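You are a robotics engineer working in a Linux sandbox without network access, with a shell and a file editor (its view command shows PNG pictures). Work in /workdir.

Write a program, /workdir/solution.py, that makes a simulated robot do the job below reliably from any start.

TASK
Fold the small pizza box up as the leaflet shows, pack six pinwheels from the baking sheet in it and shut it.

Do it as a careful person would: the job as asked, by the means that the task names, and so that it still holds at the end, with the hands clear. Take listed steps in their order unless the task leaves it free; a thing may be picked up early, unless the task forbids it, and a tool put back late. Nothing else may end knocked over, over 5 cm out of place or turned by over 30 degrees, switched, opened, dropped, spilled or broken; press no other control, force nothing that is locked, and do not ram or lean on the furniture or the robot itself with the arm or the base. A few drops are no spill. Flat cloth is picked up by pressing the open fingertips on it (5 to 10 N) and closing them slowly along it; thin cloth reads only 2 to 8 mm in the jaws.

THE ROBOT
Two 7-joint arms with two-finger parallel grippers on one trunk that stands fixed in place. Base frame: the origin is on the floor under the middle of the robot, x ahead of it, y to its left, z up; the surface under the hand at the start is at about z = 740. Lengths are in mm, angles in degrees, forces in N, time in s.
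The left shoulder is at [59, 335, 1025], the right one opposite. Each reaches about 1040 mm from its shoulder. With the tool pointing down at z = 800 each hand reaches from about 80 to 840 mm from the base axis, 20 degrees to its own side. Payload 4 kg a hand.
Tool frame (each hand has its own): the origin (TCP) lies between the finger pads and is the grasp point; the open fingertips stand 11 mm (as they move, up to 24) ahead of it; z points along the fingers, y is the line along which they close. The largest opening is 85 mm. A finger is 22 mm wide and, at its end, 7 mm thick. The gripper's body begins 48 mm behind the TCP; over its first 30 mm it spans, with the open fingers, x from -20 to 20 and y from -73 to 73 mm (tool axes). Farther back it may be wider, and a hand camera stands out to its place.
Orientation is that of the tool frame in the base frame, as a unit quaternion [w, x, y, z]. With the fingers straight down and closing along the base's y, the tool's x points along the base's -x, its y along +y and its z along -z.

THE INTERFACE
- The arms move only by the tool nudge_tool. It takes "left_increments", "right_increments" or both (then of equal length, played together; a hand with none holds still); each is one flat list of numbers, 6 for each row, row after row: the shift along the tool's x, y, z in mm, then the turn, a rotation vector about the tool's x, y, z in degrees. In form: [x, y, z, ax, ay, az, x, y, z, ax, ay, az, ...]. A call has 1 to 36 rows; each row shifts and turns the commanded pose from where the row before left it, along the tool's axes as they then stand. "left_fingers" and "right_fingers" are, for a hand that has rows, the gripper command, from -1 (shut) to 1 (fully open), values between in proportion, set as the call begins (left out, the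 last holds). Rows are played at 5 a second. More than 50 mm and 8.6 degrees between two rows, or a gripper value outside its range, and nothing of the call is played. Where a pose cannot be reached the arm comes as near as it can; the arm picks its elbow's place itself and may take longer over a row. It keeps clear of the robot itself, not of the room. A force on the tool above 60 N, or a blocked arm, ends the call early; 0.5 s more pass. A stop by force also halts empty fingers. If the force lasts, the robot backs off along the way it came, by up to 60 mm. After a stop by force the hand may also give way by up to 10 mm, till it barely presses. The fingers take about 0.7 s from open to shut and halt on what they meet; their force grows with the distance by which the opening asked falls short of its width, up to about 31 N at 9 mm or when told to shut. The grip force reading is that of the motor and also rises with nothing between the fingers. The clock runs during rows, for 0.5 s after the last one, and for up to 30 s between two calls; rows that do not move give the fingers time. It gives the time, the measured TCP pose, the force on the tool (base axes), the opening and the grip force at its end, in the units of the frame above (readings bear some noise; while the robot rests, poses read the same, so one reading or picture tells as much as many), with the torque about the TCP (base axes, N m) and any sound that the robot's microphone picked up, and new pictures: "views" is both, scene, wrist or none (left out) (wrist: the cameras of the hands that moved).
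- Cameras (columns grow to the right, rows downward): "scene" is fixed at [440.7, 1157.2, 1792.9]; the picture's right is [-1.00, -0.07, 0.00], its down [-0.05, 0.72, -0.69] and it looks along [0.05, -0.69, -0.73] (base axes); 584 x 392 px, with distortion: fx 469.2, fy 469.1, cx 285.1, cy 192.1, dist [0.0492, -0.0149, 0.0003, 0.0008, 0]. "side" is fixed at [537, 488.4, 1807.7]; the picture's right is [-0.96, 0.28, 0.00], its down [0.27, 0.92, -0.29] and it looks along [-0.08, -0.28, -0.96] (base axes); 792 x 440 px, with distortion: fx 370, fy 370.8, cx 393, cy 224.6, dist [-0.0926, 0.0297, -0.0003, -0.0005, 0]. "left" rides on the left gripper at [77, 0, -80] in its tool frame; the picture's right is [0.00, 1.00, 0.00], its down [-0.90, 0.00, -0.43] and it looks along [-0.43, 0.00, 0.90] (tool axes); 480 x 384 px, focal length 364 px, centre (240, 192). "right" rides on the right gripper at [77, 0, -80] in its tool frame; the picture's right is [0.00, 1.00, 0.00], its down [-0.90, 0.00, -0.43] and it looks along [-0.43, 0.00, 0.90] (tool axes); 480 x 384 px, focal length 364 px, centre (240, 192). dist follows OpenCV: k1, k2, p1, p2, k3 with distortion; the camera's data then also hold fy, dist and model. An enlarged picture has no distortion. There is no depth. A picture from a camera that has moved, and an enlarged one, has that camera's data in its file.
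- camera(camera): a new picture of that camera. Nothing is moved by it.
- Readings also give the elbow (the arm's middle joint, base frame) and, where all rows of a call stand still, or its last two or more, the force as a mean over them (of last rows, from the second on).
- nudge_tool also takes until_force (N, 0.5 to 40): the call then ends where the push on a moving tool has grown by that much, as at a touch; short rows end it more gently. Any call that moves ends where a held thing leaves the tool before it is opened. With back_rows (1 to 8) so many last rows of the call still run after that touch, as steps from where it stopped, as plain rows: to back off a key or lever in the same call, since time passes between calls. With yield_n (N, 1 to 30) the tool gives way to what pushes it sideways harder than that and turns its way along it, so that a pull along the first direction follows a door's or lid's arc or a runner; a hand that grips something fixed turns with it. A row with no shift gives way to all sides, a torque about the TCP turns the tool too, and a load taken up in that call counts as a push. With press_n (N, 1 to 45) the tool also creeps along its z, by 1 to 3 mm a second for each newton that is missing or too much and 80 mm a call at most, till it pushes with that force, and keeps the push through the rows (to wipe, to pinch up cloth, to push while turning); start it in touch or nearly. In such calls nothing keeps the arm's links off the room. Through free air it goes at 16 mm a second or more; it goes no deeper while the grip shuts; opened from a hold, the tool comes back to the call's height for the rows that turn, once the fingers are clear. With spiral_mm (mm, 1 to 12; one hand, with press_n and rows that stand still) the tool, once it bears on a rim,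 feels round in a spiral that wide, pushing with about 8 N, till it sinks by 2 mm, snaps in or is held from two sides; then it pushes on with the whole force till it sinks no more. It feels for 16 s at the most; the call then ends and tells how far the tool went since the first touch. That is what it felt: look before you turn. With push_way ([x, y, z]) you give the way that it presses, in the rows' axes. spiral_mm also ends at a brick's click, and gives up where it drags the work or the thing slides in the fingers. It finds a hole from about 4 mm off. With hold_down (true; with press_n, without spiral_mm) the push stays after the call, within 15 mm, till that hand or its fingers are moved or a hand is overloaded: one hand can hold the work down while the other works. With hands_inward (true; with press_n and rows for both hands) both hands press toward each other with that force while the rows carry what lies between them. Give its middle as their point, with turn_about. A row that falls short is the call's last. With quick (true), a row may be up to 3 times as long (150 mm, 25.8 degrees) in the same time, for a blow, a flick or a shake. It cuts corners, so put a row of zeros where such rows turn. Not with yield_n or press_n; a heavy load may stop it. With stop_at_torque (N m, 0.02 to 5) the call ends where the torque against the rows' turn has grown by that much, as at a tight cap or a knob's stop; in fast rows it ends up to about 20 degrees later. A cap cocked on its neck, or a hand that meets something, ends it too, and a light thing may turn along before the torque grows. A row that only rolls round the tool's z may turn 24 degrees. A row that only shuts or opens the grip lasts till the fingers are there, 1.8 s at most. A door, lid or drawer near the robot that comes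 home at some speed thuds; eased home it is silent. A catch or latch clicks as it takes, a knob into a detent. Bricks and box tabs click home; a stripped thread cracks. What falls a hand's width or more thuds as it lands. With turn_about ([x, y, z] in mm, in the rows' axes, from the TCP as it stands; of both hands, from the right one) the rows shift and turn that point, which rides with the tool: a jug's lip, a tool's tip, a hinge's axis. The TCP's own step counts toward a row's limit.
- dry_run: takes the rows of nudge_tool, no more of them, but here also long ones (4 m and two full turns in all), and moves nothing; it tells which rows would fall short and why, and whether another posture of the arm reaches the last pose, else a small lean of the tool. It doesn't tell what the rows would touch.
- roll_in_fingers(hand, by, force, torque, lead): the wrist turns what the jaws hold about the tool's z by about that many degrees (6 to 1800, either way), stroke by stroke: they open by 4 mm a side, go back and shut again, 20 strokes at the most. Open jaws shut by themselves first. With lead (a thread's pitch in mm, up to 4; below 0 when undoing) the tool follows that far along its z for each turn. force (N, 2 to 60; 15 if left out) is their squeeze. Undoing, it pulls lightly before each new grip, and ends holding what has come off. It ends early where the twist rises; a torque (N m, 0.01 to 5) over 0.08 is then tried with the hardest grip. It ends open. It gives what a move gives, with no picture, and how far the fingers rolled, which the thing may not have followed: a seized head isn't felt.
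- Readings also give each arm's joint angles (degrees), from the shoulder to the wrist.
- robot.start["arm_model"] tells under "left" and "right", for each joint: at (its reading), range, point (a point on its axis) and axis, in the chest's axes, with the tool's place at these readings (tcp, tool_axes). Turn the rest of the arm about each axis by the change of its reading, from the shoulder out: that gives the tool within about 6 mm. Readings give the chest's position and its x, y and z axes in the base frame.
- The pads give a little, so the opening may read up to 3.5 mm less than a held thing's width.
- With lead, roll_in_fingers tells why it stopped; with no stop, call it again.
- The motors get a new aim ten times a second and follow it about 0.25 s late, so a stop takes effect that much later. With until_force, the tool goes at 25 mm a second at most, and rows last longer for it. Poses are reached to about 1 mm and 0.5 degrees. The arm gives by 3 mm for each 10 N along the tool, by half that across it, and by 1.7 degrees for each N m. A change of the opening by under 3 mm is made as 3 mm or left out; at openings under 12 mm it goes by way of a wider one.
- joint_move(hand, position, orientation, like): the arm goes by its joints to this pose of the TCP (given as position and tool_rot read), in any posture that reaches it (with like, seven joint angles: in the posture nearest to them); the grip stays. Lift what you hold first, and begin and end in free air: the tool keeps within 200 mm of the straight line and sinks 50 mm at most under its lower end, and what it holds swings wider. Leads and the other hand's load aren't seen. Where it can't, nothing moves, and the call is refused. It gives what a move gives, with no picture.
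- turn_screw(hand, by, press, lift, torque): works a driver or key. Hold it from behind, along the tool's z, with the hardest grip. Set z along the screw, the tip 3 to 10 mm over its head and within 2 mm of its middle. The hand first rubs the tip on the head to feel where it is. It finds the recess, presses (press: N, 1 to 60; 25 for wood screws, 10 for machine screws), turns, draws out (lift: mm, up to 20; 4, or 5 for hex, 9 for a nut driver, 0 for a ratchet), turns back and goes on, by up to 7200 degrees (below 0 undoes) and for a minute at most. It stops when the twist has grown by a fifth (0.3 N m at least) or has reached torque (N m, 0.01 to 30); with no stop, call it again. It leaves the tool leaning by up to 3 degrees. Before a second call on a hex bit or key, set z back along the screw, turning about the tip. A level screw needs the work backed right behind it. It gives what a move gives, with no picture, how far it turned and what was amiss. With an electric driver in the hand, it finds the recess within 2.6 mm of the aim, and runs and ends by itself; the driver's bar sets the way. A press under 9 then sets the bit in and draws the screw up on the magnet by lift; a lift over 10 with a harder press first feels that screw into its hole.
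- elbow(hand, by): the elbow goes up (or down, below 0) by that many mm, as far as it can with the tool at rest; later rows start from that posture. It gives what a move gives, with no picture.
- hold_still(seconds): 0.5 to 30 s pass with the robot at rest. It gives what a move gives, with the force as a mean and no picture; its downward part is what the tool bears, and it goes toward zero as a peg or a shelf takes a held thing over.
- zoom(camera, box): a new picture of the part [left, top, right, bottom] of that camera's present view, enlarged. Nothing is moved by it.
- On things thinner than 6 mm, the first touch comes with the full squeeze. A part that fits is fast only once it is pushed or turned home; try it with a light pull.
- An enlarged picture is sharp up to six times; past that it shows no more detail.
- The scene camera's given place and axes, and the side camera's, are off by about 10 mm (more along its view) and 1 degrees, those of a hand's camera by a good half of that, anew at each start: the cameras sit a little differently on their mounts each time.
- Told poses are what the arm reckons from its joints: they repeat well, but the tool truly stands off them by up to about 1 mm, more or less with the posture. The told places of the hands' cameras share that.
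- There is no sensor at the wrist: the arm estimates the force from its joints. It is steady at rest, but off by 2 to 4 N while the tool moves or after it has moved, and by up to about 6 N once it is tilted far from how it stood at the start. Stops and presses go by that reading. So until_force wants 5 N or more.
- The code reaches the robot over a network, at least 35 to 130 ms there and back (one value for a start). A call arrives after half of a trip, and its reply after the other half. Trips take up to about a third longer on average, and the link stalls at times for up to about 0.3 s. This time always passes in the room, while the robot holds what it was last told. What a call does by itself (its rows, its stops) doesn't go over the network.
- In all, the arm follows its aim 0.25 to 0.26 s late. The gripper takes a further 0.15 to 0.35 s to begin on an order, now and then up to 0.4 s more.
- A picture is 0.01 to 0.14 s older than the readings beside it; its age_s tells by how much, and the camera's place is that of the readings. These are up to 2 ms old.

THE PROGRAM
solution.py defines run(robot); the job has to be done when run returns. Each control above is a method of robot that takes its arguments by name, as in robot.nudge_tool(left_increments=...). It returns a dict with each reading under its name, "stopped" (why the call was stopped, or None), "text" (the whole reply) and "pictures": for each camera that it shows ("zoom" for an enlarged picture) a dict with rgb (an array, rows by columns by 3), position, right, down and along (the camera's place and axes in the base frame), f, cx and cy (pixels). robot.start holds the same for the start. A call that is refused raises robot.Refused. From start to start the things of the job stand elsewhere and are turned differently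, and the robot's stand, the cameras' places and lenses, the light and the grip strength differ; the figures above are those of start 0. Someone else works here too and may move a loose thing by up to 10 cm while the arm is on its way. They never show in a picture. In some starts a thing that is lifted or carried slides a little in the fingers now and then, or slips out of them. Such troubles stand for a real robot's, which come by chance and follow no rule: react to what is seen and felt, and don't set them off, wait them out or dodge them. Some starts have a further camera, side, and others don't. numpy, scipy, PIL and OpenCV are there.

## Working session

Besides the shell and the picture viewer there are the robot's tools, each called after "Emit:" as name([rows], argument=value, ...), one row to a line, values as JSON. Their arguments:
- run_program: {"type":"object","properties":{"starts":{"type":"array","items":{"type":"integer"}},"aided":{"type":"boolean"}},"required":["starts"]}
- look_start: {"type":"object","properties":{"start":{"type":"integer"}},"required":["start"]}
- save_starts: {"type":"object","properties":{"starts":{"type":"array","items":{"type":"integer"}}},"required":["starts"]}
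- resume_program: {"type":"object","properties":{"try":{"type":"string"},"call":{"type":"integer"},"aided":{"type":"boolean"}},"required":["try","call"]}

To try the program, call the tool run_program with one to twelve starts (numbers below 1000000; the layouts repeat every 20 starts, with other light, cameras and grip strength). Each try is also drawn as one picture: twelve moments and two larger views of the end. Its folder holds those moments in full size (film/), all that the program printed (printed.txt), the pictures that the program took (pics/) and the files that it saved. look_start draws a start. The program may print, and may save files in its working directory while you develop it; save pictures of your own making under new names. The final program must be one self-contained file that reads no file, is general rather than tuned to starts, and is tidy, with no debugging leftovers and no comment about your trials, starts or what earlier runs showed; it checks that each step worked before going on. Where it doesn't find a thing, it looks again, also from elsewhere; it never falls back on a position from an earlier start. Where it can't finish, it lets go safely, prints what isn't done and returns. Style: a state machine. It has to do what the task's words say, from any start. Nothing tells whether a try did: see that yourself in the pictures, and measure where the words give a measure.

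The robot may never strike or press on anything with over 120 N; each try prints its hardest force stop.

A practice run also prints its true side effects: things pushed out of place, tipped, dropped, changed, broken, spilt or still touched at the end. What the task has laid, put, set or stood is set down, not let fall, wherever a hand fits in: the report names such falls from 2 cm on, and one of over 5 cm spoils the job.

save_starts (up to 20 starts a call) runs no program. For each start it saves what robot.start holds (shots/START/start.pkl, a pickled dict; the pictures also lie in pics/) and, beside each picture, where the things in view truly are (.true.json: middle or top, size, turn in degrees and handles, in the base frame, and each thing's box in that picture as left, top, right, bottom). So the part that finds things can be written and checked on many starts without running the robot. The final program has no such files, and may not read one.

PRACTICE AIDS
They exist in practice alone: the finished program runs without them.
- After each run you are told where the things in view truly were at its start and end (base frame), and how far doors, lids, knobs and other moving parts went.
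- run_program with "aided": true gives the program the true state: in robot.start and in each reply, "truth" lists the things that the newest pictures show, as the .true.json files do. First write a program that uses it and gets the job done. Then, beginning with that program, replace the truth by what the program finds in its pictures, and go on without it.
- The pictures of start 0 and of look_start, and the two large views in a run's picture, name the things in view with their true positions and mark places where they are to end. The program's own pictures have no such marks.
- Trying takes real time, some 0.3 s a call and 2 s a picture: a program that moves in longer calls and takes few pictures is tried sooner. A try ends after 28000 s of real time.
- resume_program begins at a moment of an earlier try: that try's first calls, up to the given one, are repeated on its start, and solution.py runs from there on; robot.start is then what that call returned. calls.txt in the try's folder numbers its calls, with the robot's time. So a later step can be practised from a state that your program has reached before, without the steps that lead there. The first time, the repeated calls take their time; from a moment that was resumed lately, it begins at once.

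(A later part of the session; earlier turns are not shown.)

```bash
cd /workdir && cat dev/exp.py && cat dev/build.py && wc -l src/*.py
```

```text
def _close(h,gap):
    h.grip(RIGHT,gap+5,1); h.grip(RIGHT,gap,3); o=[(h.gap(RIGHT),h.squeeze(RIGHT))]
    for _ in range(2): h.stay(RIGHT,1); o.append((h.gap(RIGHT),h.squeeze(RIGHT)))
    print('G %.1f'%gap,' '.join('%.1f/%.1f'%x for x in o)); return np.mean([x[1] for x in o])
def _pack(self):
    h=self.hands; h.lift(RIGHT,130); h.move(RIGHT,vec(0,-220,200,0,0,0))
    for rep in range(2):
        print('free')
        for g in np.arange(45,42.5,-0.2): _close(h,g)
    P=self.loose_pinwheels()
    for m in P:
        roll=free_roll(m,[o for o in P if o is not m])
        h.lift(RIGHT,70); h.move(RIGHT,vec(*m[:2],110,0,0,roll),point=TCP,gap=62)
        seen=self.pinwheels(self.picture(RIGHT)); mm=min(seen,key=lambda e:apart(e,m))
        g=vec(*mm[:2],GRASP_Z,0,0,roll); h.move(RIGHT,shifted(g,dz=30),g,point=TCP,step=15); print('pinwheel')
        for gap in np.arange(45,41.5,-0.2):
            if _close(h,gap)>3.2: break
        h.release(RIGHT,60)
    return 'done'
Job.pack=_pack
#!/usr/bin/env python3
# build.py [final] [stop=STATE] [peek=a,b] [resume=RUN:CALL]
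import sys,glob,base64,zlib
a=dict((x.split('=')+[''])[:2] for x in sys.argv[1:])
s=''.join(open(f).read() for f in sorted(glob.glob('/workdir/src/p*.py'),key=lambda f:f.replace('_',' ')))
if 'final' not in a:
    if 'exp' in a: s+='\n'+open('/workdir/dev/exp.py').read()
    R,base=None,0
    if 'resume' in a:
        R=[]
        for x in a['resume'].split(','):
            r,st,b=x.split(':'); R.append((int(b),base64.b64encode(zlib.compress(open(f'/workdir/runs/{int(r):03d}_start{st}/state_{b}.pkl','rb').read())).decode()))
    s+='\nTRIES=%s'%a.get('tries',0)+'\nSTOP=%r; PEEK=%r; BASE=%s; RESUME=%r\n'%(a.get('stop'),[x for x in a.get('peek','').split(',') if x],base,R)+open('/workdir/dev/wrap.py').read()
open('/workdir/solution.py','w').write(s); compile(s,'s','exec')
  205 src/p0_head.py
  308 src/p1_vision.py
   65 src/p1b_table.py
   39 src/p1c_food.py
  264 src/p2_hands.py
  413 src/p3_fold.py
  480 src/p4_job.py
 1774 total
```

```bash
cd /workdir && cat src/p3_fold.py
```

```text
# ---------------------------------------------------------------- placing the blank

def slide_blank(hands, shift):
    """Draw the blank along under the left fingertips, which lag a little."""
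    spot = vec(0, 70, 3, 0, 0, 180)
    hands.move(LEFT, shifted(spot, dz=60), gap=0)
    hands.move(LEFT, shifted(spot, dz=10), step=25)
    spot[2] = hands.touch(LEFT, 2 * HALF_CARD)
    hands.holding.add(LEFT)
    hands.move(LEFT, shifted(spot, *(1.1 * shift + 4 * unit(shift))), step=5, contact=True, press_n=12)
    hands.lift(LEFT, 130)


def turn_blank(hands, angle):
    """Push the end of the flap sideways: the blank swings about a point near the middle of its floor."""
    su, pivot = (NEAR if angle < 0 else FAR), vec(0, -20, 0)
    lean = 22 if su == NEAR else 0

    def at(a, off, z):
        point = pivot + about_z(a) @ (vec(su * (88 + off), 367, z) - pivot)
        return vec(*point, lean * cos(a), lean * sin(a), 270 + a)

    on_card = su * min(abs(angle), 20) + 2 * su
    hands.move(LEFT, at(on_card, 0, 110), gap=0)
    hands.move(LEFT, at(on_card, 0, 14), step=25)
    z = hands.touch(LEFT, 2 * HALF_CARD) - 2 * HALF_CARD
    hands.move(LEFT, at(on_card, 0, 20), at(0, 12, 20), at(0, 12, z), step=20)
    hands.move(LEFT, *[at(a, 0, z) for a in np.linspace(0, angle, 8)], step=8, contact=True)
    hands.move(LEFT, at(angle, 8, z + 6), at(angle, 8, 130), step=30)


# ---------------------------------------------------------------- folding strokes

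def scoop(hands, hand, edge, outward, roll, push, rise, gap=60, clear=8):
    """Lift a flat edge off the table: press a pad against it and draw it up by friction.

    The other hand must hold the blank down.
    """
    edge, outward = vec(*edge), vec(*outward)
    point = pad_edge(gap, roll, outward)

    def at(distance, z):
        return vec(*(edge + distance * outward), z, *(5 * outward), roll)

    def resistance():
        return hands.force(hand)[:2] @ outward

    def beyond():
        return (hands.measured(hand, point)[:2] - edge) @ outward

    hands.move(hand, at(clear, 110), point=point, gap=gap)
    hands.move(hand, at(clear, 7), point=point, step=20)
    table = hands.touch(hand, 0, point)
    hands.move(hand, at(2, table - 1.5), point=point, step=2, contact=True)
    for force in (9, push):
        hands.stay(hand, 6, press_n=force, push_way=hands.way(hand, (*(-0.97 * outward), -0.25)))
    caught = beyond() > -12
    if caught:
        hands.move(hand, shifted(hands.pose(hand, point), dz=rise + 3), point=point, step=1.2, contact=True,
                   press_n=push, push_way=hands.way(hand, (*-outward, 0)))
    back = max(8 - beyond(), 0) * outward + 0.35 * resistance() * outward
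    hands.move(hand, shifted(hands.pose(hand, point), *back, 0 if caught else 10), point=point, step=8, contact=True)
    hands.sync(hand)


def overfold(hands, hand, hinge, outward, length, roll, angle, lean, dwell, first=12):
    """Slip a fingertip under a raised edge and fold its panel to `angle`, so that the crease takes a set."""
    hinge, outward, lean, gap = vec(*hinge), vec(*outward), vec(*lean), 60
    point = pad_edge(gap, roll, outward)

    def at(distance, z, leaning=0.0):
        return vec(*(hinge + distance * outward), z, *(5 * outward + leaning * lean), roll)

    def bearing(a):
        leaning = np.clip((a - 70) / 50, 0, 1)
        if a < 80:
            return at(length * cos(a) + HALF_CARD * sin(a) - 5 * (80 - a) / 70,
                      max(2, HALF_CARD + length * sin(a) - 12), leaning)
        return at((length - 12) * cos(a) + HALF_CARD * sin(a),
                  (length - 12) * sin(a) + HALF_CARD * (1 - cos(a)), leaning)

    if hands.pose(hand)[2] > 100:
        hands.move(hand, at(length + 8, 110), point=point, gap=gap)
    hands.move(hand, at(length + 8, 15), point=point, step=20, gap=gap)
    hands.move(hand, at(length + 8, 2), *map(bearing, [*range(first, angle, 7), angle]),
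               point=point, step=8, contact=True)
    hands.wait(dwell)
    hands.move(hand, *map(bearing, range(angle - 12, int(0.55 * angle) - 12, -12)), point=point, step=12)
    clear = shifted(hands.pose(hand, point), *(4 * outward))
    hands.move(hand, clear, shifted(clear, dz=70), point=point)


def fold_ear(hands, hand, su, sv, attitude, side_angle, angle, dwell):
    """Circle the hinge of a standing side's ear with the shut fingers."""
    hinge = vec(su * (SIDE_HINGE + 28 * cos(side_angle) / sin(side_angle)), sv * EAR_HINGE)

    def at(a, off=0, z=16):
        along, outward = vec(-su * sin(a), sv * cos(a)), vec(su * cos(a), sv * sin(a))
        wide, thick = abs(outward @ about_z(attitude[2])[:2, :2])
        half = max(11 * wide + 6.5 * thick, 6.5 * wide + 13 * thick)
        return vec(*(hinge + 40 * along + (HALF_CARD + half + off) * outward), z, *attitude)

    hands.move(hand, at(0, 8, 110), gap=0)
    hands.move(hand, at(0, 8), step=25)
    hands.move(hand, *map(at, [*range(0, angle, 10), angle]), step=9)
    hands.wait(dwell)
    hands.move(hand, *map(at, range(angle - 15, 70, -15)), at(75, 3), at(75, 3, 100), step=16)


def straighten_side(hands, su):
    """Push a side past upright again: folding its ear draws it outward."""
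    def at(distance, z):
        return vec(su * (SIDE_HINGE + distance), -70, z, 0, -5, -90)

    hands.move(RIGHT, at(28, 100), at(28, 38), at(12, 38), step=10)
    hands.wait(1)
    hands.move(RIGHT, at(28, 38), at(28, 100), step=15)


def front_finger(gap):
    return pad_edge(gap, 0, vec(0, -1))


def at_front(v, z, lean):
    return vec(0, v, z, 0, lean, 0)


def raise_front_wall(hands, wall):
    """Slip one finger under the front wall, now at this angle, and stand it up.

    The hand leans far back, which keeps the inner wall's edge off its palm; the other finger ends over that edge.
    """
    point, lean, first = front_finger(76), 50, round(0.8 * wall)

    def under(a):
        corner = vec(0, FRONT_HINGE, HALF_CARD) + 50 * heading(180 - a) + HALF_CARD * heading(270 - a)
        _, v, z = corner - 11 * heading(180 - max(a, 90 - lean))
        return at_front(v, max(7, z), -lean)

    before = shifted(under(first), dv=-18)
    hands.move(RIGHT, shifted(before, dv=-16, dz=107), point=point, gap=76)
    hands.move(RIGHT, shifted(before, dv=-3, dz=17), point=point, step=15)
    hands.move(RIGHT, before, *map(under, range(first, 90, 6)), at_front(-103, 37, -lean), point=point, step=8)


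def roll_inner_wall(hands):
    """With one finger before the front wall, lay the other's tip on the inner wall and roll it in over the ears."""
    hands.move(RIGHT, at_front(-104, 39, -66), point=front_finger(76), turn=4)
    for gap in (66, 56, 46, 36):
        hands.move(RIGHT, *[at_front(-104.5, 39, -66)] * 3, point=front_finger(gap), gap=gap)
    swing = (-105, 35, -46), (-105.5, 30, -38), (-106, 24, -31), (-104.5, 21, -18), (-104, 22, 0)
    hands.move(RIGHT, *[at_front(*pose) for pose in swing], point=front_finger(36), step=3, turn=3)
    hands.grip(RIGHT, 27, 3)


def pinch_inner_wall(hands):
    """The tabs catch on the floor: pinch both walls and rock the hand, so that the pad lifts them over."""
    def at(z, lean):
        return at_front(-103.5 - 0.016 * (52 - z) * max(lean, 0), z, lean)

    gap = 27
    for z in (16, 13, 11):
        hands.move(RIGHT, at(z, 0), at(z, 12), point=front_finger(gap), step=4, turn=2, contact=True)
        hands.grip(RIGHT, 0)
        for lean in (12, 8, 4, 0, -4):
            hands.move(RIGHT, at(z, lean), point=front_finger(hands.gap(RIGHT)), turn=1.5, contact=True)
            if lean < 12 and hands.gap(RIGHT) < 11:
                hands.release(RIGHT, 22)
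                return
        gap = min(29, hands.gap(RIGHT) + 7)
        hands.release(RIGHT, gap)
    raise Trouble("the inner wall did not go down")


def at_double_wall(z):
    return vec(0, DOUBLE_WALL, z, 0, 0, 0)


def align_tabs(hands):
    """Pinch the foot of the double wall, which brings the tabs over their slots.  Tells whether it is double."""
    hands.move(RIGHT, at_double_wall(min(75, hands.pose(RIGHT)[2])), gap=22)
    hands.move(RIGHT, at_double_wall(8), step=8)
    hands.grip(RIGHT, 0, 5)
    double = 7.5 < hands.gap(RIGHT) < 12
    hands.release(RIGHT, 22)
    hands.move(RIGHT, at_double_wall(75), step=15)
    return double


def press_tabs(hands, force):
    """Press on the top of the double wall, so that the tabs go into their slots, and harder once they have clicked."""
    hands.release(RIGHT, 0)
    hands.move(RIGHT, shifted(at_double_wall(59), dv=1), step=8)
    hands.holding.add(RIGHT)
    hands.stay(RIGHT, 12, press_n=force)
    if hands.clicks >= 2:
        hands.stay(RIGHT, 12, press_n=34)
    hands.lift(RIGHT, 75)


PINCH_Z = 23.0


def pinch_front(hands, hand, roll):
    """Take the locked front wall between the pads."""
    pose = vec(0, DOUBLE_WALL, PINCH_Z, 0, 0, roll)
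    hands.move(hand, shifted(pose, dz=75), gap=36)
    hands.move(hand, pose, step=15)
    hands.grip(hand, 0, 5)
    if not 6 < hands.gap(hand) < 13:
        raise Trouble("the front wall is not between the fingers")


def tip_tray(hands, slide):
    """Holding the front wall, stand the tray on its back edge: this folds the back wall, with the lid lying flat."""
    most = 88

    def at(tilt, moved):
        hinge = vec(0, BACK_HINGE - moved, HALF_CARD - 0.08 * min(tilt, 10))
        point = hinge - (BACK_HINGE - DOUBLE_WALL) * heading(-tilt) + (PINCH_Z - HALF_CARD) * heading(90 - tilt)
        return vec(*point, 0, tilt, 180)

    hands.move(LEFT, *[at(tilt, slide * tilt / most) for tilt in range(2, most + 1, 2)], step=10)
    hands.wait(4)
    hands.move(LEFT, *[at(tilt, slide) for tilt in range(most - 4, -1, -4)], step=16)


def twist_in_fork(hands, at, first, last, dwell):
    """Turn the nearly shut fingers, a panel between them, along at(angle, share of the way), and let it spring back."""
    hands.grip(LEFT, 6, 5)
    hands.move(LEFT, *[at(a, (a - first) / (last - first)) for a in range(last, first + 6, -6)][::-1], turn=6)
    hands.wait(dwell)
    rest = int(0.55 * last)
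    hands.move(LEFT, *[at(a, (a - rest) / (last - rest)) for a in range(last - 8, rest, -8)])
    hands.release(LEFT, 22)
    return rest


def fold_wing(hands, su, slope, angle):
    """Fold a wing, now at `angle`, of the open lid, which rests at this slope."""
    roll, first = 180 if su == FAR else 0, max(0, round(angle))

    def at(a, lifted, along=150, out=22):
        hinge, length, face = lid_axes(slope + 11 * min(1, 3 * lifted))
        wing, tilt = su * cos(a) * U + sin(a) * face, 0.375 * a
        point = hinge + su * WING_HINGE * U + along * length + out * wing
        return pose_along(point, -cos(tilt) * length - sin(tilt) * wing, wing, roll - su * a)

    start = at(first, 0, 250, 27)
    hands.move(LEFT, vec(*start[:2], 300, 0, 30, start[5]), start, gap=70)
    hands.move(LEFT, at(first, 0, 155), step=20)
    end = at(twist_in_fork(hands, at, first, 126, 5), 0, 210, 67)
    hands.move(LEFT, end, vec(*end[:2], 300, 0, 30, end[5]))


def fold_flap(hands, slope, angle):
    """Fold the flap, now at `angle`, of the open lid, which rests at this slope."""
    first = max(0, round(angle))

    def at(a, lowered, out=11):
        hinge, length, face = lid_axes(slope - 5 * min(1, 1.3 * lowered))
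        flap = cos(a) * length + sin(a) * face
        return pose_along(hinge + LID_LENGTH * length + out * flap, -flap, U, 180)

    start = at(max(first, 10), 0, 80)
    hands.move(LEFT, vec(*start[:2], 300, 0, 30, 180), start, gap=70)
    hands.move(LEFT, at(max(first, 10), 0, 16), step=20)
    hands.move(LEFT, at(twist_in_fork(hands, at, first, 120, 5), 0, 110))


# ---------------------------------------------------------------- packing

SPOTS = [(u, v) for v in (38, -30) for u in (55, 0, -55)]
GRASP_Z, HOVER_Z, OVER_WALL_Z = 32.0, 85.0, 92.0          # heights of the TCP


def free_roll(middle, others):
    """The roll at which the fingers fit best between other pinwheels and the box's walls."""
    def room(roll):
        fingers = [middle[:2] + (about_z(roll) @ vec(x, y, 0))[:2] for x in (-11, 11) for y in (-38, 38)]
        return min(8, *[np.linalg.norm(f - other[:2]) - PINWHEEL_RADIUS for f in fingers for other in others],
                   *[abs(abs(f).max() - 98) - 12 for f in fingers])

    return max((0, -30, -60, -90, -120, -150), key=room)


def apart(a, b):
    return math.hypot(a[0] - b[0], a[1] - b[1])


def grip_gently(hands):
    """Close on soft food, a hair more each time, till the fingers just bear on it."""
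    gap = 44.2
    while gap > 37:
        hands.grip(RIGHT, gap, 3)
        squeeze = hands.squeeze(RIGHT)
        if squeeze > 0.7:
            hands.stay(RIGHT, 1)
            squeeze = (squeeze + hands.squeeze(RIGHT)) / 2
        if squeeze >= 1.2:
            return
        hands.grip(RIGHT, gap + 5, 1)
        gap -= 0.3 if squeeze > 0.6 else 0.55


def shows_held(view, hands):
    """Whether the right camera's picture shows a pinwheel between the fingers."""
    position, rotation = hands.tool(RIGHT)
    top = position + patch(vec(-2, 0, GRASP_Z - SHEET_FLOOR - PINWHEEL_HEIGHT), 4, 2.0) @ rotation.T
    return dough_at(view, top).mean() > 0.5


# ---------------------------------------------------------------- shutting

def astride_corner(su, raised, lean, along, out=0.0, behind=0.0, gap=60):
    """One finger behind the lid, which is raised by this angle, and the other outside its wing."""
    hinge, length, face = lid_axes(min(raised, 90), max(raised - 90, 0))
    attitude = vec(*lean, 235 if su == FAR else -55)
    rotation = orientation(attitude)
    sy = np.sign(su * rotation[0, 1])
    inner, outer = ([rotation @ vec(x, side * gap / 2, tip_depth(gap)) for x in (-11, 11)] for side in (-sy, sy))
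    inner, outer = max(inner, key=lambda p: p @ face), min(outer, key=lambda p: su * p[0])
    point = hinge + along * length - (HALF_CARD + behind) * face - inner
    depth = (point + outer - hinge) @ face + behind
    point[0] = su * (WING_HINGE + HALF_CARD - depth * sin(7) + out) - outer[0]
    return vec(*point, *attitude)


def astride_flap(lid, flap, out=0.0, above=0.0, gap=36):
    """One finger on the lid and the other in front of its flap."""
    hinge, length, face = lid_axes(90, lid)
    attitude = vec(0, -15, 0)
    inner, outer = (orientation(attitude) @ vec(0, side * gap / 2, tip_depth(gap)) for side in (1, -1))
    front = sin(flap) * length - cos(flap) * face
    v, z = np.linalg.solve([face[1:], front[1:]], [(hinge - inner) @ face - HALF_CARD - above,
                                                   (hinge + LID_LENGTH * length - outer) @ front + HALF_CARD + out])
    return vec(0, v, z, *attitude)


def on_lid(lid, u, along, attitude):
    """The shut fingers resting on the lid."""
    hinge, length, face = lid_axes(90, lid)
    rotation = orientation(attitude)
    corner = max(rotation @ vec(x, y, 0) @ face for x in (-11, 11) for y in (-6.5, 6.5))
    return vec(*(hinge + u * U + along * length - (HALF_CARD + corner) * face - rotation @ TIP), *attitude)


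def raise_lid(hands, raised):
    """Reach behind the open lid, which rests at this angle, with the left hand and stand it up."""
    def at(a, *place):
        return astride_corner(FAR, a, (8 * min(a - 30, 70) / 70, np.clip(81.6 - 0.72 * a, 8, 55)), *place)

    start = at(raised, 250, 30, 32)
    hands.move(LEFT, vec(100, 330, 300, 0, 20, 200), vec(*start[:2], max(260, start[2]), *start[3:]), start,
               point=TCP, gap=60)
    hands.move(LEFT, at(raised, 158, 30, 32), point=TCP, step=20)
    hands.move(LEFT, *[at(a, 158, 22) for a in [*np.arange(raised + 1, 94, 4), 94]], point=TCP, step=15)


def guide_wings(hands):
    """With a hand on each corner of the standing lid, press the wings in and lead them inside the sides."""
    def both(raised, out=0.0):
        k = np.clip((raised - 102) / 40, 0, 1)
        return (astride_corner(FAR, raised, (8, 8 - 8 * k), 158 - 30 * k, out),
                astride_corner(NEAR, raised, (-8, -14 - 10 * k), 158 - 30 * k, out))

    hands.move(RIGHT, vec(-150, 60, 330, -8, -14, -55), astride_corner(NEAR, 94, (-8, -14), 250, 27, 12),
               point=TCP, gap=60)
    hands.move(RIGHT, astride_corner(NEAR, 94, (-8, -14), 158, 27, 12), point=TCP, step=20)
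    hands.move_both(both(94, 22), both(94), step=5)
    hands.move_both(*map(both, [*range(96, 150, 3), 150]), both(150, 12))


def keep_lid_down(hands, lid):
    """Lay a left fingertip on the half-shut lid, now at this angle, so that it cannot spring open."""
    def at(a):
        return on_lid(a, 40, 75, (8, 12, 270))

    hands.move(LEFT, shifted(at(lid), 0, 15, 50), shifted(at(lid), 0, 5, 10), point=TCP, gap=0)
    hands.move(LEFT, at(lid), at(66), point=TCP, step=3)


def take_flap(hands):
    """Set the right hand astride the lid's front edge, and the left behind the box so that it cannot slide."""
    start = astride_flap(62, 104, 12, 8)
    hands.move(RIGHT, shifted(start, 0, -10, 30), start, point=TCP, step=15, gap=36)
    hands.move(RIGHT, astride_flap(66, 104, 10), astride_flap(70, 104, 8), point=TCP, step=5)
    hands.move(LEFT, shifted(hands.pose(LEFT), 0, 20, 40), vec(0, 130, 100, 0, 0, 270))
    hands.move(LEFT, vec(0, 130, 30, 0, 0, 270), vec(0, 115, 30, 0, 0, 270),
               point=vec(0, 0, tip_depth(70)), step=20, gap=70)


def tuck_flap(hands):
    """Bend the flap in and lower the lid, so that the flap goes down behind the front wall."""
    hands.move(RIGHT, astride_flap(70, 106, -6), point=TCP, step=3)
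    for lid in (74, 78, 80, 82):
        hands.move(RIGHT, astride_flap(lid, 139 - lid / 2, -6), point=TCP, step=3)
        if hands.force(RIGHT)[2] > 14:
            raise Trouble("the flap stands on the front wall")
    hands.move(RIGHT, astride_flap(83, 95, 2), point=TCP, step=3)
    hands.move(RIGHT, astride_flap(83, 95, 2, 25), point=TCP, step=6)


def press_lid(hands):
    hands.move(RIGHT, vec(0, -60, 110, 0, 0, 0), gap=0)
    for lid in (80, 86, 88, 90, 91, 92):
        hands.move(RIGHT, on_lid(lid, 0, 165, (0, 0, 0)), point=TCP, step=4)
        if hands.force(RIGHT)[2] > 12:
            break
    hands.wait(8)
    hands.lift(RIGHT, 130)
```

Emit:
resume_program(try="084_start103", call=332, aided=true)

```text
start 103: the program ran to its end; ended at 1277 s after 578 calls; force stops 0; side effects: none; picture: runs/085_start103/film.png
truly, at the start (base frame, mm): small pizza box middle [400.0, 273.0, 741.0], turned 16.0 degrees; pinwheel middle [489.0, -175.0, 755.0], turned 118.0 degrees; small pizza box inside top [399.0, 275.0, 743.0], turned 16.0 degrees; pinwheel middle [465.0, -99.0, 755.0], turned 8.0 degrees; pinwheel middle [442.0, -22.0, 755.0], turned 115.0 degrees; pinwheel middle [414.0, -198.0, 755.0], turned 62.0 degrees; pinwheel middle [367.0, -45.0, 755.0], turned -3.0 degrees; pinwheel middle [391.0, -122.0, 755.0], turned -159.0 degrees; small pizza box right front ear middle [551.0, 183.0, 741.0], turned to -0.0 degrees (shut 90.0, open 0.0); small pizza box front wall middle [434.0, 152.0, 741.0], turned to -0.0 degrees (shut 90.0, open 0.0); small pizza box wall top middle [441.0, 125.0, 741.0], turned to -0.0 degrees (shut 90.0, open 0.0); small pizza box right side middle [516.0, 306.0, 741.0], turned to 0.0 degrees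 (shut 90.0, open 0.0); small pizza box inner wall middle [449.0, 99.0, 741.0], turned to 0.0 degrees (shut 90.0, open 0.0); pizza box leaflet middle [766.0, 277.0, 873.0], turned -71.0 degrees; baking sheet middle [428.0, -110.0, 744.0], turned 17.0 degrees; small pizza box left front ear middle [318.0, 118.0, 741.0], turned to -0.0 degrees (shut 90.0, open 0.0)
truly, at the end (base frame, mm): small pizza box middle [422.0, 171.0, 741.0], turned 3.0 degrees; pinwheel middle [489.0, -174.0, 755.0], turned 118.0 degrees; small pizza box inside top [422.0, 173.0, 743.0], turned 3.0 degrees; pinwheel middle [465.0, -98.0, 755.0], turned 6.0 degrees; pinwheel middle [441.0, -22.0, 755.0], turned 114.0 degrees; pinwheel middle [414.0, -198.0, 755.0], turned 62.0 degrees; pinwheel middle [368.0, -45.0, 755.0], turned -2.0 degrees; pinwheel middle [390.0, -121.0, 755.0], turned -159.0 degrees; small pizza box front wall middle [427.0, 69.0, 766.0], turned to 89.4 degrees (shut 90.0, open 0.0); baking sheet middle [428.0, -110.0, 744.0], turned 17.0 degrees; small pizza box wall top middle [427.0, 73.0, 791.0], turned to 88.4 degrees (shut 90.0, open 0.0); small pizza box inner wall middle [427.0, 77.0, 767.0], turned to 90.7 degrees (shut 90.0, open 0.0); small pizza box right front ear middle [494.0, 76.0, 766.0], turned to 89.6 degrees (shut 90.0, open 0.0); small pizza box left front ear middle [359.0, 70.0, 766.0], turned to 89.6 degrees (shut 90.0, open 0.0); small pizza box right side middle [519.0, 176.0, 766.0], turned to 89.4 degrees (shut 90.0, open 0.0); small pizza box left side middle [325.0, 166.0, 766.0], turned to 89.2 degrees (shut 90.0, open 0.0)
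truly, parts that move: small pizza box right front ear turns from 90 (shut) to 0 (open) degrees: -0 at the start, -17.3 to 135.9 on the way, 89.6 at the end; small pizza box front wall turns from 90 (shut) to 0 (open) degrees: -0 at the start, -0.1 to 90.6 on the way, 89.4 at the end; small pizza box wall top turns from 90 (shut) to 0 (open) degrees: -0 at the start, -0 to 100.6 on the way, 88.4 at the end; small pizza box right side turns from 90 (shut) to 0 (open) degrees: 0 at the start, 0 to 142.3 on the way, 89.4 at the end; small pizza box inner wall turns from 90 (shut) to 0 (open) degrees: 0 at the start, 0 to 110.7 on the way, 90.7 at the end; small pizza box left front ear turns from 90 (shut) to 0 (open) degrees: -0 at the start, -14 to 136.5 on the way, 89.6 at the end; small pizza box left side turns from 90 (shut) to 0 (open) degrees: 0 at the start, 0 to 141.3 on the way, 89.2 at the end; small pizza box back wall turns from 90 (shut) to 0 (open) degrees: -0 at the start, -0 to 86 on the way, 86 at the end
```

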